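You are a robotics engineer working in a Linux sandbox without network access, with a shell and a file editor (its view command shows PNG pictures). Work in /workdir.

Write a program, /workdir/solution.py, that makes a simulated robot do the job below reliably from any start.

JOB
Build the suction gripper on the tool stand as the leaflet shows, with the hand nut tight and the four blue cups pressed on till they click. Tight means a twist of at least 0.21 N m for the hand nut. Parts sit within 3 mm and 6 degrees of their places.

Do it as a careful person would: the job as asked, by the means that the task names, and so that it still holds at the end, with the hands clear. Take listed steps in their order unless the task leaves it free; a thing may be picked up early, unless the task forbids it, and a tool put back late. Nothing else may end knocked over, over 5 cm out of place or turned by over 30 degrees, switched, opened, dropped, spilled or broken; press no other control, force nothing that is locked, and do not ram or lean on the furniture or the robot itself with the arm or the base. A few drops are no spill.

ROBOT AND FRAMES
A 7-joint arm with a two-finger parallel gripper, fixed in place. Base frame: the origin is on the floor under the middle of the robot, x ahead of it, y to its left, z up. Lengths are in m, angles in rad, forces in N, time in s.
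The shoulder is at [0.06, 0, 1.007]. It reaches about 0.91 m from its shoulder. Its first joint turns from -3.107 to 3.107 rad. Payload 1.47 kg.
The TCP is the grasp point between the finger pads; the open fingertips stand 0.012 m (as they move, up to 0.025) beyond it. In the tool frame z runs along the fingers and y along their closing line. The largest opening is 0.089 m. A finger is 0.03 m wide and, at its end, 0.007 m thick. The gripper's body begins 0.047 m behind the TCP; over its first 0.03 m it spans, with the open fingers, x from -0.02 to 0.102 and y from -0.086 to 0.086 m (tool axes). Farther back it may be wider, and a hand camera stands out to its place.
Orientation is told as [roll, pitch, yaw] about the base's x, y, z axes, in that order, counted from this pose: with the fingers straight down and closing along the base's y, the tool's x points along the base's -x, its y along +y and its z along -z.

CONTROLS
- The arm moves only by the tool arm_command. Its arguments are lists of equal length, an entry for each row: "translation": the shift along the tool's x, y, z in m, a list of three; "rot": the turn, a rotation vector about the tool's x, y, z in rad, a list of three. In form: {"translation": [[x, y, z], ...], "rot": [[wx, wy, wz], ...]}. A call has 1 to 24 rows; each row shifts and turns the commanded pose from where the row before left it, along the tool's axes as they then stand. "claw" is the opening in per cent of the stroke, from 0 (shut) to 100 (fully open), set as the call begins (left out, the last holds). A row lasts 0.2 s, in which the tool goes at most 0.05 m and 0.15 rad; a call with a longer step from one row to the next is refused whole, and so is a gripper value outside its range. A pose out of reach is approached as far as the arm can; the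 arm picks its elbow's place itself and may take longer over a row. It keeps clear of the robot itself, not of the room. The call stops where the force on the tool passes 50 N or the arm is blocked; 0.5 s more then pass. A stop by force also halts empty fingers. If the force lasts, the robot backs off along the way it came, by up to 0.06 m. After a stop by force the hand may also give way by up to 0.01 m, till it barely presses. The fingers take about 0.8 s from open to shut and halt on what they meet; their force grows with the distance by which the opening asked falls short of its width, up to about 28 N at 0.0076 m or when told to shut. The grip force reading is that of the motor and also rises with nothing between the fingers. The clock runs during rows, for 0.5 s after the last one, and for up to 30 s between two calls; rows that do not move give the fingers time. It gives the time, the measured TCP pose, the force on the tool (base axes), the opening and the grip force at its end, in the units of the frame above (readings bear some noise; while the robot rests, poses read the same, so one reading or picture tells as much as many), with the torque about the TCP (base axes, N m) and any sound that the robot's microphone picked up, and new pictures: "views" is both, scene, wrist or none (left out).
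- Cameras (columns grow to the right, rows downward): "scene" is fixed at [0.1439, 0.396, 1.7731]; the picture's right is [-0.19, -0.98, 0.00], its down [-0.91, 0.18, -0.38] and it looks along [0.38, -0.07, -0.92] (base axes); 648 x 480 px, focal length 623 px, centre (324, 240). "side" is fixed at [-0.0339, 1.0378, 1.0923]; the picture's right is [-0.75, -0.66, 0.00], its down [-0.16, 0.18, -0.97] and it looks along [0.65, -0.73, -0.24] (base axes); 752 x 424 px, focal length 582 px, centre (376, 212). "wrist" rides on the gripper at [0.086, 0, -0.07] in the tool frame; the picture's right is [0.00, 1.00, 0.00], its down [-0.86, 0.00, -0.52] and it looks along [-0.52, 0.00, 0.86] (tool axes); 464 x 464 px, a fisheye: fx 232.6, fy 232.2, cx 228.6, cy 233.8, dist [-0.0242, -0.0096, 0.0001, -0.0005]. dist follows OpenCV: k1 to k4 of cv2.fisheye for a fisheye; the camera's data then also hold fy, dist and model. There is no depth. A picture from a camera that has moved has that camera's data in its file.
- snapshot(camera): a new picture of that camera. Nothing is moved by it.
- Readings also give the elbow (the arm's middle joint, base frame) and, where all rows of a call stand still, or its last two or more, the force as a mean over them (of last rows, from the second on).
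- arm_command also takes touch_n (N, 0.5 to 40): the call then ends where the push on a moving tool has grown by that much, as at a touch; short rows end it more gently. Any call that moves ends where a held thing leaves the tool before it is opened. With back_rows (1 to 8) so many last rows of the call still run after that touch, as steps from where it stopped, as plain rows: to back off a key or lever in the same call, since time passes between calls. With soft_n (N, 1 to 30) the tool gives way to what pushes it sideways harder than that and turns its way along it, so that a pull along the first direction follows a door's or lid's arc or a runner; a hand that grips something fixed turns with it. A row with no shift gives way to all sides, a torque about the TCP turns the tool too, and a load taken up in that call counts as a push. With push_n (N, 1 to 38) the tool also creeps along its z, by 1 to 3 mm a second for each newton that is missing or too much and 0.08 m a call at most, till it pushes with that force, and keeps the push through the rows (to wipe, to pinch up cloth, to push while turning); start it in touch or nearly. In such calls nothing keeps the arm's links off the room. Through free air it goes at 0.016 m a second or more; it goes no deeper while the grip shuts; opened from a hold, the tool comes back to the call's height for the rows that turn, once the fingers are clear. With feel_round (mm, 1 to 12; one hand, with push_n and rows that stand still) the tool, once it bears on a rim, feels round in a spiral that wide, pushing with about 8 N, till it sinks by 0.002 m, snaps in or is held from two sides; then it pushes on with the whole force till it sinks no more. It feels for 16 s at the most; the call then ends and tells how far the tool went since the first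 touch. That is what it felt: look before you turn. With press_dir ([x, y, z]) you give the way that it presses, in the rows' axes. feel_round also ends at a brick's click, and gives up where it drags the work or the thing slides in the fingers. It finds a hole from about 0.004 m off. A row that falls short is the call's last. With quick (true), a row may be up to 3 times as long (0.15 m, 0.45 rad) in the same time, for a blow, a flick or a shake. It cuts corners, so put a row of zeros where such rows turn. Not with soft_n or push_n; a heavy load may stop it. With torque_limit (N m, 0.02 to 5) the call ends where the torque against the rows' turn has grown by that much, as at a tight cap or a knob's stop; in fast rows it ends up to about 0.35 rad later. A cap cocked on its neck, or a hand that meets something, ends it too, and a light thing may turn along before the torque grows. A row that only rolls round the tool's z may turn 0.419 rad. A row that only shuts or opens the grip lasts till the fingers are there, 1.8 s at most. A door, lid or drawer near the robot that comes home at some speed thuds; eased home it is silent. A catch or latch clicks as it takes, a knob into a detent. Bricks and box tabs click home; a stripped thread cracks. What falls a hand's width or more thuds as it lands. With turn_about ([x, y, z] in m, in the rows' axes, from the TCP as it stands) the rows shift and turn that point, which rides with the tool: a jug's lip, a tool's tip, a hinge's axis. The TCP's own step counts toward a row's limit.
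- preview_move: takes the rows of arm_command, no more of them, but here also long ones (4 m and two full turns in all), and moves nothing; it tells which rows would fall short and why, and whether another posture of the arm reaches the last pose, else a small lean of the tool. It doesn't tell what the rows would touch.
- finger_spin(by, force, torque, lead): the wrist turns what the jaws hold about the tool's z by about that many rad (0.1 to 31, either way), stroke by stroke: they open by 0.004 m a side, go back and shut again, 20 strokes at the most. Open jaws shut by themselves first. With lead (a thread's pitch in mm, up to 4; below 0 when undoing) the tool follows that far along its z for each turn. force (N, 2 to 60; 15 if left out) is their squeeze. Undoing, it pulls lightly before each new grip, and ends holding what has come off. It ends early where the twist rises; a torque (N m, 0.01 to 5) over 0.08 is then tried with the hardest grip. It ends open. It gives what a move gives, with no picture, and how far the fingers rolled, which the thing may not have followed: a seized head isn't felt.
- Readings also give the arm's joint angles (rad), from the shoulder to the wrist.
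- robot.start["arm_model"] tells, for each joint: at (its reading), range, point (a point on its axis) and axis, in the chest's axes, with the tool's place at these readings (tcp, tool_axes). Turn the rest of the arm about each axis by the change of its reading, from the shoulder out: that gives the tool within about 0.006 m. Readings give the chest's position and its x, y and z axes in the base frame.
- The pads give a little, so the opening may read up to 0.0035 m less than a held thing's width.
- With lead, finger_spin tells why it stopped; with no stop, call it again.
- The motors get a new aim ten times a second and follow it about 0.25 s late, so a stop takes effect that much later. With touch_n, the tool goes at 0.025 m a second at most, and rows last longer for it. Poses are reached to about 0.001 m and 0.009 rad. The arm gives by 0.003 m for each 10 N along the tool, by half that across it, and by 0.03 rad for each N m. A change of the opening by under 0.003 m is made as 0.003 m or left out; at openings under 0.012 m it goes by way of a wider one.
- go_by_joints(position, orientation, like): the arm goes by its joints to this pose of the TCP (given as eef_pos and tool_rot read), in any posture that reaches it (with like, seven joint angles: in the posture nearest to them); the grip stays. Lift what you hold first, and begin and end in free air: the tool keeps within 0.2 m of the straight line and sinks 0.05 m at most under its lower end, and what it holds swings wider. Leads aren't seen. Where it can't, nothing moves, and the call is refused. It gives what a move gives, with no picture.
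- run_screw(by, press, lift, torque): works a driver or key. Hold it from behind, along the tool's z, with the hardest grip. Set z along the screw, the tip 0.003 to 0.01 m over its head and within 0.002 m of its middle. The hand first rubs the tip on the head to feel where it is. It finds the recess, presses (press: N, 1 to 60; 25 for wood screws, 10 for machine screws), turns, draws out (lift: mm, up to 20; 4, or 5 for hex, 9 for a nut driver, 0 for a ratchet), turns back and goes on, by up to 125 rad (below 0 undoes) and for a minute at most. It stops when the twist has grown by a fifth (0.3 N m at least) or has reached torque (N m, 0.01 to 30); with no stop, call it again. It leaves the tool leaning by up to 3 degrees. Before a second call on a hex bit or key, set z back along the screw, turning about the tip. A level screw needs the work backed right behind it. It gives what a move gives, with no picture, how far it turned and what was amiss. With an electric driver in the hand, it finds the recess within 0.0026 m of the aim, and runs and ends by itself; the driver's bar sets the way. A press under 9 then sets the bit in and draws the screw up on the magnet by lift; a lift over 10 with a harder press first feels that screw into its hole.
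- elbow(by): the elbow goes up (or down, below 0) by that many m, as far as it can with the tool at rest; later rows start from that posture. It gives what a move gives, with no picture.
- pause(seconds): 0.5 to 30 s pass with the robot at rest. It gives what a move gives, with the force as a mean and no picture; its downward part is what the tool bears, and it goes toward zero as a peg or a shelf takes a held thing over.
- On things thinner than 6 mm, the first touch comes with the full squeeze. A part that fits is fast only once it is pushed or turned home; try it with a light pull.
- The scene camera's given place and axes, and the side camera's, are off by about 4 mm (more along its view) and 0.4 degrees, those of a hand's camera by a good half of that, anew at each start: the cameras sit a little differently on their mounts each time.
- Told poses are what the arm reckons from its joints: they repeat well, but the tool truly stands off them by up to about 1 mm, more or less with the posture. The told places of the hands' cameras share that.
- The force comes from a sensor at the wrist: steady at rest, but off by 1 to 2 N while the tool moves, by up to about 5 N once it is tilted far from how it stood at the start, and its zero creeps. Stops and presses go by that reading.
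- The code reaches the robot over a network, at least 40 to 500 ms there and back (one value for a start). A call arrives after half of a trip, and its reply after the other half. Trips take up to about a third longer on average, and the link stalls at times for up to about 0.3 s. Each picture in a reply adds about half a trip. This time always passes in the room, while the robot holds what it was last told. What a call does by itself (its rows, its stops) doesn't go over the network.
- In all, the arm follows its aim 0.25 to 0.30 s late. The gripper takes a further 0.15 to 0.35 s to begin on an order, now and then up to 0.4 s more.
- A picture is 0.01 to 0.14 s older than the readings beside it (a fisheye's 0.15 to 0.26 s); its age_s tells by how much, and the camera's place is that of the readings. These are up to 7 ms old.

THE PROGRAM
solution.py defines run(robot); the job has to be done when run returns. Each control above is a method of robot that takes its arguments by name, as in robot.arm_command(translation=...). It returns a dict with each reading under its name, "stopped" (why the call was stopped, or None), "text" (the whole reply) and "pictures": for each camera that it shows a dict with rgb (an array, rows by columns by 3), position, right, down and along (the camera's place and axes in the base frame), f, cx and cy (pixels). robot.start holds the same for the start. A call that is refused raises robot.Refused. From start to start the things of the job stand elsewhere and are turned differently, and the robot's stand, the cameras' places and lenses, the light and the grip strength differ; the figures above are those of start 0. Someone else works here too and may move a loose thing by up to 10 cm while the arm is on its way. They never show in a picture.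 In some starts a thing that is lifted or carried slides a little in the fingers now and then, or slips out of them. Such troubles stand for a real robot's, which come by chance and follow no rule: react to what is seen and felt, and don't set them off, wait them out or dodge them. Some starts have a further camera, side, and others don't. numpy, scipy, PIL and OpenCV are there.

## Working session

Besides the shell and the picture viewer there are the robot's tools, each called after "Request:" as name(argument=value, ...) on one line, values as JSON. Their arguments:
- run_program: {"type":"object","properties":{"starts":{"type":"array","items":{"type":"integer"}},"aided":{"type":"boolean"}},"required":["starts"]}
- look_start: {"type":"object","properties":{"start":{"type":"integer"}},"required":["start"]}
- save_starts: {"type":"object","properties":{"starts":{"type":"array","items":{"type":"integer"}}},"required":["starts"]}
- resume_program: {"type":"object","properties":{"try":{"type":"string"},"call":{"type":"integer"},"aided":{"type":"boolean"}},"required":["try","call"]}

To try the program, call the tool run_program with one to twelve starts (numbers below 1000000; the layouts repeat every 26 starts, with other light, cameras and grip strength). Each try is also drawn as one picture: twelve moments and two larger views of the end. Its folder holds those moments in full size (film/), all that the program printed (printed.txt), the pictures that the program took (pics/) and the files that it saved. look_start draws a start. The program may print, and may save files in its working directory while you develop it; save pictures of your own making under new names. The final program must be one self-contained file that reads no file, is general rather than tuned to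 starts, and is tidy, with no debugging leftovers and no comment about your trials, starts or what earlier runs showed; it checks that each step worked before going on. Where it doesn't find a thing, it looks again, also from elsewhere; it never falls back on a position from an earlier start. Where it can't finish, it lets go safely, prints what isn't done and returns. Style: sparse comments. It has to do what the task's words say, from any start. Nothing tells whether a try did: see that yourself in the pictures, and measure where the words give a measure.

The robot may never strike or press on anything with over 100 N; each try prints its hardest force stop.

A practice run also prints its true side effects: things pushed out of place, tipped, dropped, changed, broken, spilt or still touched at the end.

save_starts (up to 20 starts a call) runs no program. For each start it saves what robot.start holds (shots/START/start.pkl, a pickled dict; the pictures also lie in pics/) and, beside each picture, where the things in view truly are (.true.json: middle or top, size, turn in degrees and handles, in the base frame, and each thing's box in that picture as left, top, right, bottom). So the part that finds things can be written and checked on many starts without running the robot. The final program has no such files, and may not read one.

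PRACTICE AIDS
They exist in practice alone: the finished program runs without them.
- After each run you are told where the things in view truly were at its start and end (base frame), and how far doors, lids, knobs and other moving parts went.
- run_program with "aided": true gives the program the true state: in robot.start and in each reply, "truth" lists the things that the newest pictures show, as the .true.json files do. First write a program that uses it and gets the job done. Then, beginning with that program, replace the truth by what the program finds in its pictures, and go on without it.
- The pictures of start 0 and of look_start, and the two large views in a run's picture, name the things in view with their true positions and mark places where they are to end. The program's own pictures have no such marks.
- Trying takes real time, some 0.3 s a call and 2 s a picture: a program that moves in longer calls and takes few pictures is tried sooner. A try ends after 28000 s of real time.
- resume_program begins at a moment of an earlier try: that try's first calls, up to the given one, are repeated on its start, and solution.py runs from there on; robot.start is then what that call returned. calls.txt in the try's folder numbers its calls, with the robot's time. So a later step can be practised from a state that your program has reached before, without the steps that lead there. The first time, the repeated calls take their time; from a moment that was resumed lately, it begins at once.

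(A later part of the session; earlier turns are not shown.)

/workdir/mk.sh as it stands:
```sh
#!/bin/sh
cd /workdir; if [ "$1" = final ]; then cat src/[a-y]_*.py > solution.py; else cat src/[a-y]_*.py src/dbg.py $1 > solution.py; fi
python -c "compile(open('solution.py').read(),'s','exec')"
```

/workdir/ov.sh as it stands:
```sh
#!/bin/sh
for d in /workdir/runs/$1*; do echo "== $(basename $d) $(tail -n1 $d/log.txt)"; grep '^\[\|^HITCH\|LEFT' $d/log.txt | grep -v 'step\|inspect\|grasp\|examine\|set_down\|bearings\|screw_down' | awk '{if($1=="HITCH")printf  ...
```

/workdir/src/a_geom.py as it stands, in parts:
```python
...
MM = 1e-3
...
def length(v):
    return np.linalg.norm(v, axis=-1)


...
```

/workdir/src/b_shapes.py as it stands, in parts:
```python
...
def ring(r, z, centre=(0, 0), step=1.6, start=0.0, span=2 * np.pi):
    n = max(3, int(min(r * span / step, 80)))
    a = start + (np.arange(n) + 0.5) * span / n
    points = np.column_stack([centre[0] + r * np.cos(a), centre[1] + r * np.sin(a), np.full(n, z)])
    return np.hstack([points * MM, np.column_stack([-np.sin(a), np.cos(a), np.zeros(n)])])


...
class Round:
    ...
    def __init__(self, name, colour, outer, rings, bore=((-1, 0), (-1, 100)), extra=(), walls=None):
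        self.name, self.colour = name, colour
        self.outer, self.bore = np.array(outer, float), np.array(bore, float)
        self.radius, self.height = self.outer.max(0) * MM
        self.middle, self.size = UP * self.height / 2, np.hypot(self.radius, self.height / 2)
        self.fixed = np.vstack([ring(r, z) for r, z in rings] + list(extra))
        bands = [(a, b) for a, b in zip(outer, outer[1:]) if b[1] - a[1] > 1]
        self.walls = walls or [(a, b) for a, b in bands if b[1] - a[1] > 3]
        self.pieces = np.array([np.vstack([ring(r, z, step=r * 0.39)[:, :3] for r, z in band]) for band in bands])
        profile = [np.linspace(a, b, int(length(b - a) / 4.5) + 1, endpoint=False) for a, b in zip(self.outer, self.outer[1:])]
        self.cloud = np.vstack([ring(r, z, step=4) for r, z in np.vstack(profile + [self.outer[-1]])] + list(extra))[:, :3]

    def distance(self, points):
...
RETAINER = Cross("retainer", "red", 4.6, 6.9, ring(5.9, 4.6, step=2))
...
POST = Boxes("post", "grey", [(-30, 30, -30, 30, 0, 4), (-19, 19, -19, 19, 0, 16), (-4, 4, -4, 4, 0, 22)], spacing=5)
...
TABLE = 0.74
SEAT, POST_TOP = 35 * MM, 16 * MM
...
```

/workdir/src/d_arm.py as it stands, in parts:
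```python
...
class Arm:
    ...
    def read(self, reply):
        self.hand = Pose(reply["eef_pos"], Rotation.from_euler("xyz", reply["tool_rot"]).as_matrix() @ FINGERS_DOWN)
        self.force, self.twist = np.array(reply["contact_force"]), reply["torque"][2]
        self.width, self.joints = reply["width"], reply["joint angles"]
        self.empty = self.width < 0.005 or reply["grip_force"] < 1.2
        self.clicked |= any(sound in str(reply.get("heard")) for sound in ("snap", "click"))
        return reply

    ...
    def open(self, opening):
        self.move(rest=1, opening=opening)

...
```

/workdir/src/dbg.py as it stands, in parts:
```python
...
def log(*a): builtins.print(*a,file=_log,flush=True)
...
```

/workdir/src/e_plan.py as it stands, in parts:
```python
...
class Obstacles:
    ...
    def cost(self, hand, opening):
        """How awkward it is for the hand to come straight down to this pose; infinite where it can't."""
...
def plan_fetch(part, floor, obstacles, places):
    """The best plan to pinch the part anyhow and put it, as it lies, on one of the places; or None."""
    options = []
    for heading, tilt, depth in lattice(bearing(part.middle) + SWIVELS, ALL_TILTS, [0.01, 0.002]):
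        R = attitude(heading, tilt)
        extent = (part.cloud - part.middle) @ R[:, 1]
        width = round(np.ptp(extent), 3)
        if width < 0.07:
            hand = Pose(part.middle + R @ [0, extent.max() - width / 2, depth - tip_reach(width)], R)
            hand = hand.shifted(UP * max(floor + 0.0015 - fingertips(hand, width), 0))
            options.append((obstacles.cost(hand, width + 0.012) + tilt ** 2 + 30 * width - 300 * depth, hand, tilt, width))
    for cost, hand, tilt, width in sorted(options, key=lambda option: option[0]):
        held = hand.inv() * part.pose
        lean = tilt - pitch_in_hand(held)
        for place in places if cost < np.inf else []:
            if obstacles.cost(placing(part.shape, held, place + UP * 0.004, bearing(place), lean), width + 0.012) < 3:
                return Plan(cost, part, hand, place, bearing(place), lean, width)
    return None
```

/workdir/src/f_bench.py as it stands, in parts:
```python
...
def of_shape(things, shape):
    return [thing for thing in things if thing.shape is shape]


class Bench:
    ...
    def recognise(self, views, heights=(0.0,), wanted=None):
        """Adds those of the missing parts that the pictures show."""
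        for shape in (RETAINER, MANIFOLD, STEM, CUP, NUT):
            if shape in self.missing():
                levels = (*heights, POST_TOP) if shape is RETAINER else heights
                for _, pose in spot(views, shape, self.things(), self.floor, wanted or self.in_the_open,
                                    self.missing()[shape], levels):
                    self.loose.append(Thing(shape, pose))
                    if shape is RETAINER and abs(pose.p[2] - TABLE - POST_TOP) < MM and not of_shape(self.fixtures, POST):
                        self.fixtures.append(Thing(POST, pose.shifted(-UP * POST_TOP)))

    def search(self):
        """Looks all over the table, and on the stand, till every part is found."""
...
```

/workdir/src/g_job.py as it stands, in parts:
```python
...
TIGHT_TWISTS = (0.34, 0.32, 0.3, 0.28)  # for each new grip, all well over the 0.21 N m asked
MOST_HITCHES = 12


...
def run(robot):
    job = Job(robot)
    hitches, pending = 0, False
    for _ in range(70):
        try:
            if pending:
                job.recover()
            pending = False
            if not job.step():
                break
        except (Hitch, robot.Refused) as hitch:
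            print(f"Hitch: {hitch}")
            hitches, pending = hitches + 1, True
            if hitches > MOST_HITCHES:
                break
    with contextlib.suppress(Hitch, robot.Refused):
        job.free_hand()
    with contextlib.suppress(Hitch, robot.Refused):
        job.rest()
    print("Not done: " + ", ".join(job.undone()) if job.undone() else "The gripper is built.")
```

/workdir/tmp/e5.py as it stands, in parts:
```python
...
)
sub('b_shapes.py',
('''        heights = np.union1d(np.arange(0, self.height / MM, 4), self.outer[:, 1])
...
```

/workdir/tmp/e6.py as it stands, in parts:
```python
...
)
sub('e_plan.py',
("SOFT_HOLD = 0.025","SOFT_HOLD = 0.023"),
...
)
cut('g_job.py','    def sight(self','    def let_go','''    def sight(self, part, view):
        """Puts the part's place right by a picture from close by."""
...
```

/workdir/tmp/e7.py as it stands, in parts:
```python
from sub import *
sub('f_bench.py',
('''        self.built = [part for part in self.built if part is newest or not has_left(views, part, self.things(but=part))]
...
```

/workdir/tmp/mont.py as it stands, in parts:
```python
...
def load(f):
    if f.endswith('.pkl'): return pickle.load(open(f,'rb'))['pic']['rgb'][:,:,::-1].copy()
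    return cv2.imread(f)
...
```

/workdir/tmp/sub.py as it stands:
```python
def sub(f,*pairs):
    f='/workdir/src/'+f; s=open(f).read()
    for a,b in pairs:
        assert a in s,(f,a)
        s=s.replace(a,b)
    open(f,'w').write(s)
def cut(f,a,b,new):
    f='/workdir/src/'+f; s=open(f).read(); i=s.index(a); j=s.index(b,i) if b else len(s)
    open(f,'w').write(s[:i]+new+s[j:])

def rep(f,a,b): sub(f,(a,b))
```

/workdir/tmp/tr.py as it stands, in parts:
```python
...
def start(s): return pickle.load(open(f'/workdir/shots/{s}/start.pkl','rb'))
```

Request:
run_program(starts=[278,291,294,295,296,297,298,299,300,301,302,303], aided=true)

```text
start 278: the program ran to its end; ended at 851 s after 403 calls; force stops 0; side effects: none; picture: runs/032_start278/film.png
truly, at the start (base frame, m): cross manifold middle [0.408, 0.526, 0.75], turned -132.0 degrees; cross retainer middle [0.69, 0.47, 0.758], turned -90.0 degrees; brass stem middle [0.714, -0.003, 0.769], turned 147.0 degrees; brass stem middle [0.42, 0.223, 0.769], turned 95.0 degrees; brass stem middle [0.681, 0.293, 0.769], turned -159.0 degrees; brass stem middle [0.714, 0.105, 0.769], turned 82.0 degrees; suction cup middle [0.429, 0.357, 0.754], turned -178.0 degrees; suction cup middle [0.543, 0.157, 0.759], turned -178.0 degrees; suction cup middle [0.476, 0.304, 0.754], turned -130.0 degrees; suction cup middle [0.672, -0.094, 0.754], turned 18.0 degrees; hand nut middle [0.608, 0.077, 0.754], turned 60.0 degrees
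truly, at the end (base frame, m): cross manifold middle [0.591, 0.3, 0.785], turned 179.0 degrees; cross retainer middle [0.591, 0.301, 0.801], turned -90.0 degrees; brass stem middle [0.592, 0.35, 0.809], turned -179.0 degrees; brass stem middle [0.541, 0.301, 0.809], turned 95.0 degrees; brass stem middle [0.591, 0.251, 0.809], turned -137.0 degrees; brass stem middle [0.641, 0.3, 0.809], turned 100.0 degrees; suction cup middle [0.641, 0.3, 0.845], turned 166.0 degrees; suction cup middle [0.541, 0.301, 0.845], turned -163.0 degrees; suction cup middle [0.591, 0.251, 0.845], turned -142.0 degrees; suction cup middle [0.592, 0.35, 0.845], turned 61.0 degrees; hand nut middle [0.59, 0.3, 0.813], turned 59.0 degrees; leaflet middle [0.889, 0.197, 0.873], turned -84.0 degrees
The gripper is built.

start 291: the program ran to its end; ended at 967 s after 512 calls; force stops 0; side effects: none; picture: runs/032_start291/film.png
truly, at the start (base frame, m): cross manifold middle [0.404, 0.593, 0.75], turned 125.0 degrees; cross retainer middle [0.69, 0.52, 0.758], turned -90.0 degrees; brass stem middle [0.387, 0.371, 0.769], turned 150.0 degrees; brass stem middle [0.608, 0.143, 0.774], turned 94.0 degrees; brass stem middle [0.57, 0.425, 0.769], turned 50.0 degrees; brass stem middle [0.719, 0.161, 0.769], turned -176.0 degrees; suction cup middle [0.689, 0.066, 0.754], turned -161.0 degrees; suction cup middle [0.692, 0.304, 0.754], turned -46.0 degrees; suction cup middle [0.568, 0.084, 0.759], turned -22.0 degrees; suction cup middle [0.776, 0.064, 0.754], turned 46.0 degrees; hand nut middle [0.5, 0.418, 0.749], turned 87.0 degrees
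truly, at the end (base frame, m): cross manifold middle [0.591, 0.349, 0.785], turned 90.0 degrees; cross retainer middle [0.591, 0.349, 0.801], turned -91.0 degrees; brass stem middle [0.641, 0.349, 0.809], turned 133.0 degrees; brass stem middle [0.541, 0.35, 0.809], turned 138.0 degrees; brass stem middle [0.592, 0.399, 0.809], turned 48.0 degrees; brass stem middle [0.591, 0.299, 0.809], turned -161.0 degrees; suction cup middle [0.591, 0.299, 0.845], turned -126.0 degrees; suction cup middle [0.592, 0.399, 0.845], turned 22.0 degrees; suction cup middle [0.541, 0.35, 0.845], turned -87.0 degrees; suction cup middle [0.641, 0.349, 0.845], turned 72.0 degrees; hand nut middle [0.59, 0.35, 0.813], turned -29.0 degrees
The gripper is built.

start 294: the program ran to its end; ended at 1187 s after 568 calls; force stops 0; side effects: none; picture: runs/032_start294/film.png
truly, at the start (base frame, m): cross manifold middle [0.398, 0.353, 0.75], turned -107.0 degrees; cross retainer middle [0.69, 0.37, 0.758], turned -90.0 degrees; brass stem middle [0.695, 0.236, 0.769], turned -78.0 degrees; brass stem middle [0.668, 0.142, 0.769], turned -33.0 degrees; brass stem middle [0.556, 0.054, 0.774], turned -149.0 degrees; brass stem middle [0.755, 0.156, 0.769], turned -87.0 degrees; suction cup middle [0.514, 0.231, 0.754], turned -162.0 degrees; suction cup middle [0.727, 0.037, 0.754], turned 98.0 degrees; suction cup middle [0.45, 0.14, 0.754], turned -126.0 degrees; suction cup middle [0.444, 0.015, 0.754], turned 51.0 degrees; hand nut middle [0.72, -0.049, 0.749], turned -97.0 degrees
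truly, at the end (base frame, m): cross manifold middle [0.59, 0.2, 0.785], turned 179.0 degrees; cross retainer middle [0.591, 0.2, 0.801], turned -91.0 degrees; brass stem middle [0.541, 0.201, 0.809], turned -77.0 degrees; brass stem middle [0.592, 0.251, 0.809], turned -20.0 degrees; brass stem middle [0.641, 0.2, 0.809], turned -136.0 degrees; brass stem middle [0.589, 0.151, 0.809], turned -95.0 degrees; suction cup middle [0.592, 0.251, 0.845], turned -94.0 degrees; suction cup middle [0.541, 0.201, 0.845], turned 152.0 degrees; suction cup middle [0.589, 0.151, 0.845], turned 27.0 degrees; suction cup middle [0.641, 0.2, 0.845], turned 68.0 degrees; hand nut middle [0.59, 0.2, 0.813], turned -92.0 degrees
Hitch: the part left the fingers
Hitch: a part has been moved
The gripper is built.

start 295: the program ran to its end; ended at 1088 s after 478 calls; force stops 0; side effects: none; picture: runs/032_start295/film.png
truly, at the start (base frame, m): cross manifold middle [0.486, 0.549, 0.75], turned 68.0 degrees; cross retainer middle [0.69, 0.52, 0.758], turned -90.0 degrees; brass stem middle [0.732, 0.285, 0.769], turned 31.0 degrees; brass stem middle [0.694, 0.405, 0.769], turned -156.0 degrees; brass stem middle [0.487, 0.35, 0.769], turned 176.0 degrees; brass stem middle [0.747, 0.196, 0.769], turned -78.0 degrees; suction cup middle [0.512, 0.425, 0.754], turned -104.0 degrees; suction cup middle [0.685, -0.08, 0.754], turned 43.0 degrees; suction cup middle [0.594, 0.167, 0.759], turned -46.0 degrees; suction cup middle [0.685, 0.277, 0.754], turned -15.0 degrees; hand nut middle [0.71, 0.107, 0.749], turned -58.0 degrees
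truly, at the end (base frame, m): cross manifold middle [0.591, 0.35, 0.785], turned 0.0 degrees; cross retainer middle [0.59, 0.35, 0.801], turned -90.0 degrees; brass stem middle [0.59, 0.3, 0.809], turned 52.0 degrees; brass stem middle [0.541, 0.35, 0.809], turned -159.0 degrees; brass stem middle [0.591, 0.4, 0.809], turned 174.0 degrees; brass stem middle [0.641, 0.349, 0.809], turned -98.0 degrees; suction cup middle [0.591, 0.4, 0.845], turned -178.0 degrees; suction cup middle [0.641, 0.349, 0.845], turned 85.0 degrees; suction cup middle [0.59, 0.3, 0.845], turned -10.0 degrees; suction cup middle [0.541, 0.35, 0.845], turned -47.0 degrees; hand nut middle [0.59, 0.35, 0.813], turned -64.0 degrees
The gripper is built.

start 296: the program ran to its end; ended at 956 s after 505 calls; force stops 0; side effects: none; picture: runs/032_start296/film.png
truly, at the start (base frame, m): cross manifold middle [0.478, 0.322, 0.75], turned 32.0 degrees; cross retainer middle [0.69, 0.47, 0.758], turned -90.0 degrees; brass stem middle [0.767, 0.163, 0.769], turned 38.0 degrees; brass stem middle [0.511, 0.16, 0.774], turned -75.0 degrees; brass stem middle [0.682, 0.107, 0.769], turned -51.0 degrees; brass stem middle [0.539, -0.116, 0.769], turned -107.0 degrees; suction cup middle [0.343, 0.22, 0.754], turned -46.0 degrees; suction cup middle [0.69, 0.306, 0.754], turned 150.0 degrees; suction cup middle [0.617, 0.193, 0.759], turned 43.0 degrees; suction cup middle [0.738, -0.01, 0.754], turned 32.0 degrees; hand nut middle [0.762, 0.102, 0.749], turned 43.0 degrees
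truly, at the end (base frame, m): cross manifold middle [0.59, 0.3, 0.785], turned 0.0 degrees; cross retainer middle [0.591, 0.3, 0.801], turned -91.0 degrees; brass stem middle [0.54, 0.301, 0.809], turned 45.0 degrees; brass stem middle [0.59, 0.251, 0.809], turned -69.0 degrees; brass stem middle [0.641, 0.301, 0.809], turned -22.0 degrees; brass stem middle [0.591, 0.351, 0.809], turned -59.0 degrees; suction cup middle [0.641, 0.301, 0.845], turned -57.0 degrees; suction cup middle [0.59, 0.251, 0.845], turned 162.0 degrees; suction cup middle [0.54, 0.301, 0.845], turned 103.0 degrees; suction cup middle [0.591, 0.351, 0.845], turned 67.0 degrees; hand nut middle [0.59, 0.3, 0.813], turned 94.0 degrees
The gripper is built.

start 297: the program ran to its end; ended at 980 s after 533 calls; force stops 0; side effects: none; picture: runs/032_start297/film.png
truly, at the start (base frame, m): cross manifold middle [0.379, 0.307, 0.75], turned 90.0 degrees; cross retainer middle [0.69, 0.47, 0.758], turned -90.0 degrees; brass stem middle [0.54, 0.119, 0.774], turned -138.0 degrees; brass stem middle [0.615, 0.036, 0.774], turned 168.0 degrees; brass stem middle [0.743, 0.049, 0.769], turned 109.0 degrees; brass stem middle [0.688, 0.352, 0.769], turned -25.0 degrees; suction cup middle [0.759, 0.234, 0.754], turned -71.0 degrees; suction cup middle [0.549, 0.048, 0.759], turned 32.0 degrees; suction cup middle [0.38, 0.177, 0.754], turned 47.0 degrees; suction cup middle [0.478, 0.225, 0.754], turned -150.0 degrees; hand nut middle [0.347, 0.103, 0.749], turned -150.0 degrees
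truly, at the end (base frame, m): cross manifold middle [0.59, 0.3, 0.785], turned 89.0 degrees; cross retainer middle [0.59, 0.3, 0.801], turned -90.0 degrees; brass stem middle [0.64, 0.3, 0.809], turned -126.0 degrees; brass stem middle [0.59, 0.25, 0.809], turned -159.0 degrees; brass stem middle [0.591, 0.35, 0.809], turned 138.0 degrees; brass stem middle [0.541, 0.3, 0.809], turned -12.0 degrees; suction cup middle [0.541, 0.3, 0.845], turned -70.0 degrees; suction cup middle [0.59, 0.25, 0.845], turned 30.0 degrees; suction cup middle [0.64, 0.3, 0.845], turned 45.0 degrees; suction cup middle [0.591, 0.35, 0.845], turned 147.0 degrees; hand nut middle [0.59, 0.3, 0.813], turned -176.0 degrees
Hitch: the part left the fingers
Hitch: the part left the fingers
The gripper is built.

start 298: the program ran to its end; ended at 1181 s after 659 calls; force stops 0; side effects: none; picture: runs/032_start298/film.png
truly, at the start (base frame, m): cross manifold middle [0.389, 0.479, 0.75], turned -1.0 degrees; cross retainer middle [0.69, 0.47, 0.758], turned -90.0 degrees; brass stem middle [0.636, 0.332, 0.769], turned -104.0 degrees; brass stem middle [0.707, 0.298, 0.769], turned 92.0 degrees; brass stem middle [0.591, 0.02, 0.774], turned 95.0 degrees; brass stem middle [0.711, 0.239, 0.769], turned 88.0 degrees; suction cup middle [0.399, 0.346, 0.754], turned 154.0 degrees; suction cup middle [0.705, -0.006, 0.754], turned 14.0 degrees; suction cup middle [0.591, 0.149, 0.759], turned 118.0 degrees; suction cup middle [0.533, 0.34, 0.754], turned 25.0 degrees; hand nut middle [0.558, 0.091, 0.754], turned 111.0 degrees
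truly, at the end (base frame, m): cross manifold middle [0.59, 0.3, 0.785], turned -92.0 degrees; cross retainer middle [0.591, 0.301, 0.801], turned -92.0 degrees; brass stem middle [0.589, 0.251, 0.809], turned -108.0 degrees; brass stem middle [0.541, 0.302, 0.809], turned 113.0 degrees; brass stem middle [0.64, 0.299, 0.809], turned 123.0 degrees; brass stem middle [0.592, 0.351, 0.809], turned 104.0 degrees; suction cup middle [0.592, 0.351, 0.845], turned -136.0 degrees; suction cup middle [0.589, 0.251, 0.845], turned 37.0 degrees; suction cup middle [0.541, 0.302, 0.845], turned -122.0 degrees; suction cup middle [0.64, 0.299, 0.845], turned -27.0 degrees; hand nut middle [0.59, 0.3, 0.813], turned -176.0 degrees
Hitch: the part left the fingers
Hitch: the part left the fingers
The gripper is built.

start 299: the program ran to its end; ended at 853 s after 436 calls; force stops 0; side effects: none; picture: runs/032_start299/film.png
truly, at the start (base frame, m): cross manifold middle [0.475, 0.167, 0.75], turned 110.0 degrees; cross retainer middle [0.69, 0.17, 0.758], turned -90.0 degrees; brass stem middle [0.451, 0.043, 0.769], turned 152.0 degrees; brass stem middle [0.588, -0.134, 0.774], turned 153.0 degrees; brass stem middle [0.59, -0.194, 0.774], turned -125.0 degrees; brass stem middle [0.379, -0.141, 0.769], turned -69.0 degrees; suction cup middle [0.718, -0.038, 0.754], turned 104.0 degrees; suction cup middle [0.496, 0.017, 0.754], turned -3.0 degrees; suction cup middle [0.53, -0.398, 0.754], turned -93.0 degrees; suction cup middle [0.542, -0.281, 0.759], turned -5.0 degrees; hand nut middle [0.719, 0.023, 0.749], turned -83.0 degrees
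truly, at the end (base frame, m): cross manifold middle [0.591, 0.0, 0.785], turned 90.0 degrees; cross retainer middle [0.591, -0.001, 0.801], turned -90.0 degrees; brass stem middle [0.641, 0.0, 0.809], turned 146.0 degrees; brass stem middle [0.591, -0.05, 0.809], turned 161.0 degrees; brass stem middle [0.59, 0.05, 0.809], turned -99.0 degrees; brass stem middle [0.541, -0.001, 0.809], turned -45.0 degrees; suction cup middle [0.641, 0.0, 0.845], turned 106.0 degrees; suction cup middle [0.591, -0.05, 0.845], turned 1.0 degrees; suction cup middle [0.541, 0.0, 0.845], turned -52.0 degrees; suction cup middle [0.591, 0.05, 0.845], turned 30.0 degrees; hand nut middle [0.59, 0.0, 0.813], turned -87.0 degrees
The gripper is built.

start 300: the program ran to its end; ended at 1073 s after 496 calls; force stops 0; side effects: none; picture: runs/032_start300/film.png
truly, at the start (base frame, m): cross manifold middle [0.514, 0.364, 0.75], turned -99.0 degrees; cross retainer middle [0.74, 0.42, 0.758], turned -90.0 degrees; brass stem middle [0.661, -0.046, 0.774], turned 92.0 degrees; brass stem middle [0.727, 0.189, 0.769], turned 97.0 degrees; brass stem middle [0.786, 0.213, 0.769], turned 68.0 degrees; brass stem middle [0.795, 0.09, 0.769], turned 137.0 degrees; suction cup middle [0.418, 0.202, 0.754], turned 110.0 degrees; suction cup middle [0.473, 0.157, 0.754], turned -27.0 degrees; suction cup middle [0.675, -0.153, 0.754], turned 118.0 degrees; suction cup middle [0.7, 0.252, 0.754], turned 173.0 degrees; hand nut middle [0.52, 0.03, 0.749], turned 133.0 degrees
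truly, at the end (base frame, m): cross manifold middle [0.64, 0.25, 0.785], turned 179.0 degrees; cross retainer middle [0.64, 0.25, 0.801], turned -91.0 degrees; brass stem middle [0.642, 0.3, 0.809], turned 105.0 degrees; brass stem middle [0.691, 0.249, 0.809], turned 102.0 degrees; brass stem middle [0.591, 0.251, 0.809], turned 87.0 degrees; brass stem middle [0.64, 0.2, 0.809], turned 174.0 degrees; suction cup middle [0.64, 0.2, 0.845], turned 100.0 degrees; suction cup middle [0.591, 0.251, 0.845], turned -22.0 degrees; suction cup middle [0.691, 0.249, 0.845], turned 154.0 degrees; suction cup middle [0.642, 0.3, 0.845], turned -159.0 degrees; hand nut middle [0.64, 0.25, 0.813], turned 125.0 degrees
Hitch: a part has been moved
Hitch: the part left the fingers
Hitch: the part left the fingers
The gripper is built.

start 301: the program ran to its end; ended at 1076 s after 534 calls; force stops 0; side effects: none; picture: runs/032_start301/film.png
truly, at the start (base frame, m): cross manifold middle [0.463, 0.372, 0.75], turned 141.0 degrees; cross retainer middle [0.69, 0.47, 0.758], turned -90.0 degrees; brass stem middle [0.443, -0.012, 0.769], turned -138.0 degrees; brass stem middle [0.664, 0.364, 0.769], turned -106.0 degrees; brass stem middle [0.611, 0.365, 0.769], turned 31.0 degrees; brass stem middle [0.685, 0.167, 0.769], turned 46.0 degrees; suction cup middle [0.745, 0.054, 0.754], turned 101.0 degrees; suction cup middle [0.593, 0.099, 0.759], turned 14.0 degrees; suction cup middle [0.417, 0.224, 0.754], turned -27.0 degrees; suction cup middle [0.447, 0.144, 0.754], turned -20.0 degrees; hand nut middle [0.559, -0.08, 0.749], turned 158.0 degrees
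truly, at the end (base frame, m): cross manifold middle [0.59, 0.3, 0.785], turned 88.0 degrees; cross retainer middle [0.59, 0.3, 0.801], turned -92.0 degrees; brass stem middle [0.593, 0.349, 0.809], turned -107.0 degrees; brass stem middle [0.541, 0.302, 0.809], turned -95.0 degrees; brass stem middle [0.641, 0.298, 0.809], turned 23.0 degrees; brass stem middle [0.589, 0.251, 0.809], turned 78.0 degrees; suction cup middle [0.593, 0.349, 0.845], turned 22.0 degrees; suction cup middle [0.589, 0.251, 0.845], turned -52.0 degrees; suction cup middle [0.541, 0.302, 0.845], turned -27.0 degrees; suction cup middle [0.641, 0.298, 0.845], turned -14.0 degrees; hand nut middle [0.59, 0.3, 0.813], turned 158.0 degrees
Hitch: a part has been moved
The gripper is built.

start 302: the program ran to its end; ended at 1000 s after 503 calls; force stops 0; side effects: none; picture: runs/032_start302/film.png
truly, at the start (base frame, m): cross manifold middle [0.463, 0.379, 0.75], turned -16.0 degrees; cross retainer middle [0.69, 0.37, 0.758], turned -90.0 degrees; brass stem middle [0.739, -0.119, 0.769], turned 5.0 degrees; brass stem middle [0.662, 0.238, 0.769], turned -18.0 degrees; brass stem middle [0.66, 0.115, 0.769], turned 145.0 degrees; brass stem middle [0.351, 0.141, 0.769], turned 40.0 degrees; suction cup middle [0.579, 0.334, 0.754], turned -34.0 degrees; suction cup middle [0.72, 0.065, 0.754], turned -23.0 degrees; suction cup middle [0.408, 0.16, 0.754], turned 61.0 degrees; suction cup middle [0.742, 0.125, 0.754], turned -177.0 degrees; hand nut middle [0.537, -0.033, 0.754], turned 177.0 degrees
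truly, at the end (base frame, m): cross manifold middle [0.59, 0.2, 0.785], turned -89.0 degrees; cross retainer middle [0.59, 0.2, 0.801], turned -89.0 degrees; brass stem middle [0.59, 0.25, 0.809], turned 40.0 degrees; brass stem middle [0.591, 0.15, 0.809], turned -65.0 degrees; brass stem middle [0.541, 0.2, 0.809], turned -99.0 degrees; brass stem middle [0.641, 0.201, 0.809], turned 32.0 degrees; suction cup middle [0.591, 0.15, 0.845], turned -63.0 degrees; suction cup middle [0.59, 0.25, 0.845], turned -50.0 degrees; suction cup middle [0.641, 0.201, 0.845], turned 55.0 degrees; suction cup middle [0.541, 0.2, 0.845], turned 171.0 degrees; hand nut middle [0.59, 0.2, 0.813], turned 169.0 degrees; leaflet middle [0.87, 0.239, 0.873], turned -90.0 degrees
Hitch: a part has been moved
The gripper is built.

start 303: the program ran to its end; ended at 879 s after 454 calls; force stops 0; side effects: none; picture: runs/032_start303/film.png
truly, at the start (base frame, m): cross manifold middle [0.371, 0.421, 0.75], turned 134.0 degrees; cross retainer middle [0.69, 0.37, 0.758], turned -90.0 degrees; brass stem middle [0.74, 0.244, 0.769], turned 168.0 degrees; brass stem middle [0.683, 0.185, 0.769], turned -4.0 degrees; brass stem middle [0.562, 0.048, 0.774], turned 22.0 degrees; brass stem middle [0.726, 0.156, 0.769], turned 7.0 degrees; suction cup middle [0.495, 0.246, 0.754], turned 86.0 degrees; suction cup middle [0.44, 0.146, 0.754], turned -14.0 degrees; suction cup middle [0.759, 0.044, 0.754], turned 76.0 degrees; suction cup middle [0.427, -0.025, 0.754], turned -177.0 degrees; hand nut middle [0.504, 0.342, 0.749], turned 113.0 degrees
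truly, at the end (base frame, m): cross manifold middle [0.59, 0.2, 0.785], turned 90.0 degrees; cross retainer middle [0.59, 0.2, 0.801], turned -90.0 degrees; brass stem middle [0.541, 0.201, 0.809], turned -178.0 degrees; brass stem middle [0.591, 0.251, 0.809], turned 28.0 degrees; brass stem middle [0.591, 0.151, 0.809], turned 32.0 degrees; brass stem middle [0.641, 0.201, 0.809], turned 14.0 degrees; suction cup middle [0.591, 0.251, 0.845], turned 13.0 degrees; suction cup middle [0.641, 0.201, 0.845], turned 8.0 degrees; suction cup middle [0.591, 0.151, 0.845], turned 89.0 degrees; suction cup middle [0.541, 0.201, 0.845], turned -150.0 degrees; hand nut middle [0.59, 0.2, 0.813], turned 62.0 degrees
The gripper is built.
```

```bash
cd /workdir && ./ov.sh 032; python3 - <<'E'
import re,glob
for f in sorted(glob.glob('/workdir/runs/032*/log.txt')):
    L=open(f).read().split('\n'); out=[];cur=''
    for l in L:
        if 'push_n' in l:
            n=re.search(r'push_n=(\d+)',l).group(1)
            cur+=f"{n}{'f' if 'feel' in l else ''}{'S' if 'snap' in l else ''} "
        elif l.startswith('[') and cur: out.append(cur); cur=''
    print(f[14:26],'| '.join(out))
E
```

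```text
== 032_start278 END 403 calls 1220 s
[1]overview [34]m [68]m [94]m [125]m [156]m [187]m [212]m [247]tighten [274]m [310]m [346]m [381]m 
== 032_start291 END 512 calls 1396 s
[1]overview [25]move_aside:stem [61]m [148]m [177]m [207]m [249]m [282]m [312]m [341]tighten [373]m [412]m [448]m [488]m 
== 032_start294 END 568 calls 1616 s
[1]overview [36]m [71]m [90]move_aside:cup [122]m [173]m [204]m !the part left the fingers | [236]recover [255]m [283]m [327]tighten LEFT cup !a part has been moved | [356]recover [368]move_aside:cup [406]m [443]m [481]m [510]move_aside:cup [545]m 
== 032_start295 END 478 calls 1477 s
[1]overview [35]m [113]m [144]m [186]m [210]m [243]m [279]m [317]tighten [348]m [379]m [418]m [452]m 
== 032_start296 END 505 calls 1345 s
[1]overview [25]move_aside:cup [62]m [100]m [134]m [160]m [209]m [263]m [297]m [341]tighten [371]m [407]m [445]m [485]m 
== 032_start297 END 533 calls 1491 s
[1]overview [37]m !the part left the fingers | [39]recover [49]move_aside:cup [79]m !the part left the fingers | [81]recover [87]overview [118]m [153]m [182]m [214]m [244]m [280]m [331]m [367]tighten [399]m [433]m [472]m [509]m 
== 032_start298 END 659 calls 1648 s
[1]overview [25]move_aside:stem [49]move_aside:cup !the part left the fingers | [64]recover [90]m [132]m [181]m [230]m [261]m [312]m [367]m [407]tighten [440]m [478]m !the part left the fingers | [480]recover [493]move_aside:cup [519]move_aside:cup [557]m [596]m [634]m 
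== 032_start299 END 436 calls 1213 s
[1]overview [35]m [76]m [104]m [135]m [166]m [211]m [240]m [270]tighten [304]m [337]m [374]m [413]m 
== 032_start300 END 496 calls 1444 s
[1]overview [25]move_aside:cup LEFT manifold !a part has been moved | [57]recover [85]m [119]m [144]m [177]m !the part left the fingers | [207]recover [229]m !the part left the fingers | [231]recover [254]m [284]m [312]m [347]tighten [372]m [405]m [440]m [472]m 
== 032_start301 END 534 calls 1468 s
[1]overview [25]move_aside:stem [61]m [96]m [147]m [176]m [227]m [253]m [286]m [322]tighten [348]m [380]m [416]m LEFT cup !a part has been moved | [443]recover [453]move_aside:cup [476]move_aside:cup [511]m 
== 032_start302 END 503 calls 1341 s
[1]overview [36]m [89]m [119]m [150]m [205]m [237]m LEFT nut !a part has been moved | [265]recover [275]move_aside:nut [312]m [350]tighten [375]m [410]m [449]m [483]m 
== 032_start303 END 454 calls 1304 s
[1]overview [35]m [75]m [101]m [132]m [166]m [197]m [252]m [292]tighten [316]m [356]m [394]m [430]m 
032_start278 5 8f | 5 8 11 14 17S 1 | 5 8 11 14 17S 1 | 5 8 11 14 17S 1 | 5 8 11 14 17S 1 
032_start291 5 8f | 5 8 11 14 17S 1 | 5 20fS 1 | 5 8 11 14 17S 1 | 5 8 11 14 17S 1 
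032_start294 5 8f | 5 8 11 14 17S 1 | 5 8 11 14 17S 1 | 5 8 11 14 17S 1 | 5 20fS 1 
032_start295 5 8f | 5 20fS 1 | 5 20fS 1 | 5 8 11 14 17S 1 | 5 8 11 14S 1 
032_start296 5 8f | 5 20fS 1 | 5 8 11 14 17S 1 | 5 8 11 14 17S 1 | 5 20fS 1 
032_start297 5 8f | 5 8 11 14 17S 1 | 5 8 11 14 17 20S 1 | 5 8 11 14 17S 1 | 5 8 11 14 17S 1 
032_start298 5 8f | 5 20fS 1 | 5 8 11 14 17S 1 | 5 8 11 14 17S 1 | 5 8 11 14 17 20S 1 
032_start299 5 8f | 5 8 11 14 17S 1 | 5 8 11 14 17S 1 | 5 8 11 14 17S 1 | 5 8 11 14 17S 1 
032_start300 5 8f | 5 20fS 1 | 5 8 11 14 17S 1 | 5 20fS 1 | 5 8 11 14 17S 1 
032_start301 5 8f | 5 20fS 1 | 5 20fS 1 | 5 8 11 14 17S 1 | 5 20f 8 11 14 17S 1 
032_start302 5 8f | 5 8 11 14 17S 1 | 5 8 11 14 17S 1 | 5 20fS 1 | 5 20fS 1 
032_start303 5 8f | 5 20f 8 11 14 17 20 23S 1 | 5 20fS 1 | 5 8 11 14 17S 1 | 5 20fS 1 
```

```bash
cd /workdir && grep -n -B6 -A12 "push_n=20.*feel" runs/032_start303/log.txt | sed -n 1,24p | cut -c1-220; echo; grep -n -B7 -A1 "HITCH the part left" runs/032_start294/log.txt runs/032_start300/log.txt | cut -c14-260
```

```text
415-  held@319 cup [591.2 251.9 112.1] y-154.4 a[ 0.1 -0. ] d[ 0.1 -0.5 -0.9] | err [-0.8  0.9  0.6] tilt 1
416-  fit@319 line_up group [-0.6 -0.7 -0. ] y-0.0 a[-0.  0.] d[-0.6 -0.7 -0. ] s0.75 
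417-  .320 arm n1 claw=0 p[592.5 252.3 141.5] F[0.3, 0.5, 0.5] T-0.01 w28.8 g25 j0.4  
418-  +321 arm n14 touch_n=3 p[592.3 252.5 127.6] F[0.0, 0.5, 1.0] T-0.01 w28.8 g26 j0.4  STOP stopped in row 12: the force on the tool changed by as much as was asked; the commanded pose now lies on the row's line, as f
419-  .322 pau n0 seconds=0.6 p[592.5 252.5 127.9] F[-0.2, 0.3, 0.9] T-0.01 w28.8 g25 j0.4  
420-  +323 arm n5 push_n=5 p[592.  252.6 126.9] F[-1.9, -0.7, 4.1] T-0.01 w28.8 g25 j0.4  
421:  +324 arm n5 push_n=20 feel_round=4 p[588.1 251.2 120.9] F[9.8, -4.1, 8.7] T-0.03 w28.8 g24 j0.4 {'the tool went since the first touch': [-0.004, -0.0011, -0.0012]} 
422-  +325 arm n5 push_n=8 soft_n=1.5 p[588.6 251.1 120.9] F[2.4, -0.8, 7.9] T-0.01 w28.8 g25 j0.4  
423-  +326 arm n5 push_n=11 soft_n=1.5 p[588.9 251.  120.7] F[0.5, -0.5, 10.8] T-0.01 w28.8 g25 j0.4  
424-  +327 arm n5 push_n=14 soft_n=1.5 p[588.8 250.9 120.4] F[0.9, -0.6, 13.2] T-0.01 w28.8 g25 j0.4  
425-  +328 arm n5 push_n=17 soft_n=1.5 p[588.9 251.  120.2] F[-0.5, -1.4, 16.4] T-0.01 w28.8 g26 j0.4  
426-  +329 arm n5 push_n=20 soft_n=1.5 p[589.5 251.3 119.8] F[-0.3, -0.3, 19.7] T-0.01 w28.8 g25 j0.4  
427-  +330 arm n5 push_n=23 soft_n=1.5 p[590.6 251.3 119.6] F[1.5, 0.3, 23.3] T-0.01 w28.8 g25 j0.4 {'heard': 'snap'} 
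428-  +331 arm n5 push_n=1 soft_n=1.5 p[591.1 251.5 119.6] F[0.4, -0.3, 5.0] T-0.01 w28.8 g24 j0.4  
429-  .332 arm n1 claw=47.4 p[591.1 251.9 119.6] F[0.2, 0.4, 0.8] T-0.01 w42.2 g0 j0.4  
430-  .333 arm n3  p[590.3 250.7 156.6] F[0.2, 0.6, 0.5] T-0.02 w42.2 g0 j0.4  
431-[333] inspect cup [590.  251.   89.5] y-154.9 a[-0.2 -0.2] t=697.6
432-  .334 arm n7 claw=33.8 p[470.9 247.1 175.7] F[0.3, 0.6, 0.8] T-0.05 w30.4 g0 j0.5  
433-  .336 arm n8 claw=33.8 p[531.9  88.1 175.2] F[0.5, 0.7, 0.5] T-0.05 w30.4 g0 j-0.1  
--
471-  .364 arm n2  p[642.4 201.2 141.2] F[0.4, 0.6, 0.4] T0.0 w28.8 g28 j0.2  
472-  .365 arm n2  p[643.3 201.4 141.3] F[0.3, 0.6, 0.3] T-0.01 w28.8 g28 j0.2  
473-  .366 arm n1 claw=0 p[643.2 201.4 141.4] F[0.1, 1.0, 0.1] T-0.01 w28.8 g28 j0.2  
474-  +367 arm n14 touch_n=3 p[643.4 201.7 129.1] F[0.0, 0.6, 1.1] T0.0 w28.8 g28 j0.2  STOP stopped in row 11: the force on the tool changed by as much as was asked; the commanded pose now lies on the row's line, as far

t294/log.txt-301-  +230 arm n8 touch_n=6 p[640.2 371.4  43.3] F[-0.6, -0.7, 0.5] T0.05 w37.6 g0 j0.3  
t294/log.txt-302-  .231 arm n2  p[640.8 370.7  41. ] F[-0.7, -0.9, 0.3] T0.06 w37.6 g0 j0.3  
t294/log.txt-303-  fit@232 sight retainer [689.7 370.6  16. ] y0.0 a[-0. -0.] d[-0.   0.1  0. ] s0.95 | err [-0.3  0.6  0.3] tilt 0 yaw -90.0
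t294/log.txt-304-  .233 arm n1 claw=0 p[640.7 370.9  41. ] F[-0.7, -0.8, 0.3] T0.06 w26.0 g26 j0.3  
t294/log.txt-305-  held@234 retainer [689.8 370.7  16.5] y-0.3 a[ 0.3 -0.1] d[ 0.5  0.1 -0.4] | err [-0.2  0.7 -0.2] tilt 0 yaw -90.0
t294/log.txt-306-  +235 arm n4  p[640.4 370.1  56.7] F[-0.9, -1.0, 0.1] T0.06 w0.0 g20 j0.3  STOP stopped in row 4: the held thing left the tool; the commanded pose is now the measured one
t294/log.txt-307-  .236 pau n0 seconds=0.6 p[640.4 370.1  56.6] F[-0.8, -1.0, 0.3] T0.06 w0.0 g21 j0.3  
t294/log.txt:308:HITCH the part left the fingers
t294/log.txt-309-[236] recover t=442.3

t300/log.txt-272-  .201 arm n2  p[657.1 -47.   54.6] F[-0.3, 0.2, 0.1] T0.0 w24.3 g0 j0.4  
t300/log.txt-273-  fit@202 sight stem [659.8 -47.    5. ] y-0.0 a[-0.  0.] d[-0.1  0.   0. ] s0.62 | err [-1.2 -1.   0.3] tilt 0
t300/log.txt-274-  .203 arm n1 claw=0 p[657.1 -47.   54.7] F[-0.3, 0.3, 0.0] T0.0 w12.2 g28 j0.4  
t300/log.txt-275-  held@204 stem [659.8 -47.2   5.5] y175.7 a[ 0. -0.] d[ 0.1 -0.  -0.4] | err [-1.2 -0.2 -0.2] tilt 0
t300/log.txt-276-  .205 arm n4  p[656.7 -46.8  69.2] F[-0.2, 0.3, -0.6] T-0.01 w12.2 g28 j0.4  
t300/log.txt-277-  +206 arm n2  p[656.6 -46.5  89.4] F[-0.2, 0.2, 0.0] T-0.01 w0.0 g23 j0.4  STOP stopped in row 2: the held thing left the tool; the commanded pose is now the measured one
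t300/log.txt-278-  .207 pau n0 seconds=0.6 p[656.6 -46.5  89.4] F[-0.3, 0.2, -0.1] T-0.01 w0.0 g22 j0.4  
t300/log.txt:279:HITCH the part left the fingers
t300/log.txt-280-[207] recover t=393.2

t300/log.txt-306-  .226 arm n1 claw=0 p[655.8 -45.6  54.3] F[-0.7, 0.5, -0.2] T-0.01 w11.5 g28 j0.8  
t300/log.txt-307-  held@227 stem [658.7 -45.8   5. ] y175.8 a[ 0.1 -0. ] d[ 0.   0.  -0.1] | err [-1.2  0.2 -0.7] tilt 0
t300/log.txt-308-  .228 arm n4  p[655.5 -45.7  69.2] F[-0.7, 0.5, -0.7] T-0.02 w11.5 g28 j0.8  
t300/log.txt-309-  .229 arm n2  p[655.3 -45.7  89.7] F[-0.7, 0.3, -0.8] T-0.01 w11.5 g28 j0.8  
t300/log.txt-310-[229] mount  t=429.4
t300/log.txt-311-  +230 arm n24  p[649.7  74.2 194.1] F[-0.7, 0.3, -0.2] T-0.01 w0.0 g23 j0.9 {'heard': 'thud'} STOP stopped in row 18: the held thing left the tool; the commanded pose is now the measured one
t300/log.txt-312-  .231 pau n0 seconds=0.6 p[649.7  74.  194.1] F[-0.6, 0.3, -0.2] T-0.01 w0.0 g22 j0.9  
t300/log.txt:313:HITCH the part left the fingers
t300/log.txt-314-[231] recover t=435.1
```

```bash
cd /workdir/tmp && python3 - <<'E'
from sub import *
rep('b_shapes.py',"""        profile = [np.linspace(a, b, int(length(b - a) / 4.5) + 1, endpoint=False) for a, b in zip(self.outer, self.outer[1:])]
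        self.cloud = np.vstack([ring(r, z, step=4) for r, z in np.vstack(profile + [self.outer[-1]])] + list(extra))[:, :3]
""","""        profile = np.vstack([np.linspace(a, b, int(length(b - a) / 4.5) + 1, endpoint=False)
                             for a, b in zip(self.outer, self.outer[1:])] + [self.outer[-1]])
        self.cloud = np.vstack([ring(r, z, step=4) for r, z in profile] + list(extra))[:, :3]
""")
rep('e_plan.py',"""            options.append((obstacles.cost(hand, width + 0.012) + tilt ** 2 + 30 * width - 300 * depth, hand, tilt, width))
""","""            cost = obstacles.cost(hand, width + 0.012) + tilt ** 2 + 30 * width - 300 * depth
            options.append((cost, hand, tilt, width))
""")
rep('f_bench.py',"""                    if shape is RETAINER and abs(pose.p[2] - TABLE - POST_TOP) < MM and not of_shape(self.fixtures, POST):
""","""                    on_post = shape is RETAINER and abs(pose.p[2] - TABLE - POST_TOP) < MM
                    if on_post and not of_shape(self.fixtures, POST):
""")
rep('g_job.py',"MOST_HITCHES = 12\n","MOST_STEPS, MOST_HITCHES = 70, 12\n")
rep('g_job.py',"for _ in range(70):","for _ in range(MOST_STEPS):")
E
cd .. && ./mk.sh && for d in runs/032*; do echo "$(basename $d) $(sed -n '/\] tighten/,/\] step/p' $d/log.txt | grep -o ' T-\?[0-9.]*' | tr -d '\nT') | $(grep -o "heard': '[a-z ,]*" $d/log.txt | sort | uniq -c | tr -s ' \n' ' ')"; done
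python3 - <<'E'
import pickle,glob
s=set()
for f in glob.glob('/workdir/shots/*/start.pkl'):
    d=pickle.load(open(f,'rb')); s.add((tuple(round(x,2) for x in d['chest position']),tuple(round(x,2) for x in d['eef_pos'])))
print(len(glob.glob('/workdir/shots/*/start.pkl')),s)
E
```

```text
032_start278  0.0 0.01 0.01 0.01 -0.01 0.13 0.28 0.31 0.37 0.39 0.01 0.01 |  4 heard': 'snap 
032_start291  0.01 0.01 -0.01 0.0 0.0 0.0 0.0 0.01 0.24 0.19 0.28 0.46 0.51 0.0 0.0 |  4 heard': 'snap 
032_start294  0.01 0.01 0.01 0.01 0.01 0.02 -0.05 0.32 0.4 0.47 0.01 0.01 |  4 heard': 'snap 
032_start295  0.01 0.01 0.0 0.01 0.02 0.22 0.09 0.28 0.36 0.35 0.36 0.0 0.0 |  4 heard': 'snap 
032_start296  -0.02 -0.03 -0.02 -0.02 -0.02 -0.02 -0.03 0.02 0.02 0.36 0.4 0.53 -0.02 -0.03 |  4 heard': 'snap 
032_start297  0.0 0.0 0.0 0.0 0.02 0.1 0.3 0.46 0.39 0.0 0.0 |  4 heard': 'snap 
032_start298  -0.01 -0.01 -0.01 -0.01 -0.01 -0.01 -0.01 -0.02 -0.07 0.04 0.37 0.45 0.5 -0.01 -0.02 |  4 heard': 'snap 1 heard': 'thud 
032_start299  -0.02 -0.01 -0.02 -0.02 -0.01 -0.01 -0.02 0.15 0.38 0.37 0.44 -0.01 -0.01 |  4 heard': 'snap 
032_start300  0.01 0.01 0.0 -0.01 0.37 0.47 0.4 0.0 0.01 |  4 heard': 'snap 1 heard': 'thud 
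032_start301  0.0 0.0 0.0 -0.01 0.0 -0.01 0.36 0.39 0.48 -0.01 -0.01 |  4 heard': 'snap 
032_start302  -0.02 -0.01 -0.02 0.0 0.16 0.25 0.36 0.33 0.34 -0.01 -0.02 |  4 heard': 'snap 
032_start303  0.0 0.0 0.0 0.0 -0.09 0.43 0.67 0.48 0.0 -0.01 |  4 heard': 'snap 
30 {((0.0, -0.0, 1.01), (0.39, 0.25, 1.06)), ((0.0, 0.0, 1.01), (0.38, 0.37, 1.06)), ((0.0, -0.0, 1.01), (0.41, 0.24, 1.03)), ((0.0, -0.0, 1.01), (0.4, -0.36, 1.06)), ((0.0, -0.0, 1.01), (0.42, -0.16, 1.1)), ((-0.0, 0.0, 1.01), (0.36, 0.07, 1.09)), ((0.0, -0.0, 1.01), (0.44, 0.01, 1.03)), ((0.0, -0.0, 1.01), (0.46, -0.27, 1.07)), ((0.0, -0.0, 1.01), (0.39, 0.0, 1.06)), ((0.0, -0.0, 1.01), (0.35, 0.37, 1.05)), ((0.0, 0.0, 1.01), (0.42, -0.07, 1.02)), ((-0.0, -0.0, 1.01), (0.33, 0.36, 1.05)), ((0.0, -0.0, 1.01), (0.43, 0.26, 1.03)), ((-0.0, 0.0, 1.01), (0.37, 0.13, 1.04)), ((-0.0, 0.0, 1.01), (0.44, 0.0, 1.01)), ((-0.0, 0.0, 1.01), (0.42, 0.15, 1.04)), ((0.0, -0.0, 1.01), (0.18, 0.42, 1.12)), ((0.0, -0.0, 1.01), (0.22, 0.43, 1.05)), ((-0.0, 0.0, 1.01), (0.4, -0.16, 1.08)), ((0.0, 0.0, 1.01), (0.39, 0.31, 1.05)), ((0.0, 0.0, 1.01), (0.46, 0.08, 1.03)), ((-0.0, 0.0, 1.01), (0.23, 0.46, 1.1)), ((-0.0, 0.0, 1.01), (0.36, -0.23, 1.08)), ((-0.0, -0.0, 1.01), (0.36, 0.14, 1.05)), ((0.0, -0.0, 1.01), (0.27, 0.3, 1.03)), ((0.0, 0.0, 1.01), (0.15, 0.37, 1.03)), ((-0.0, 0.0, 1.01), (0.38, 0.38, 1.12)), ((-0.0, 0.0, 1.01), (0.42, 0.25, 1.05)), ((-0.0, 0.0, 1.01), (0.15, 0.39, 1.02)), ((0.0, -0.0, 1.01), (0.44, 0.0, 1.04))}
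```

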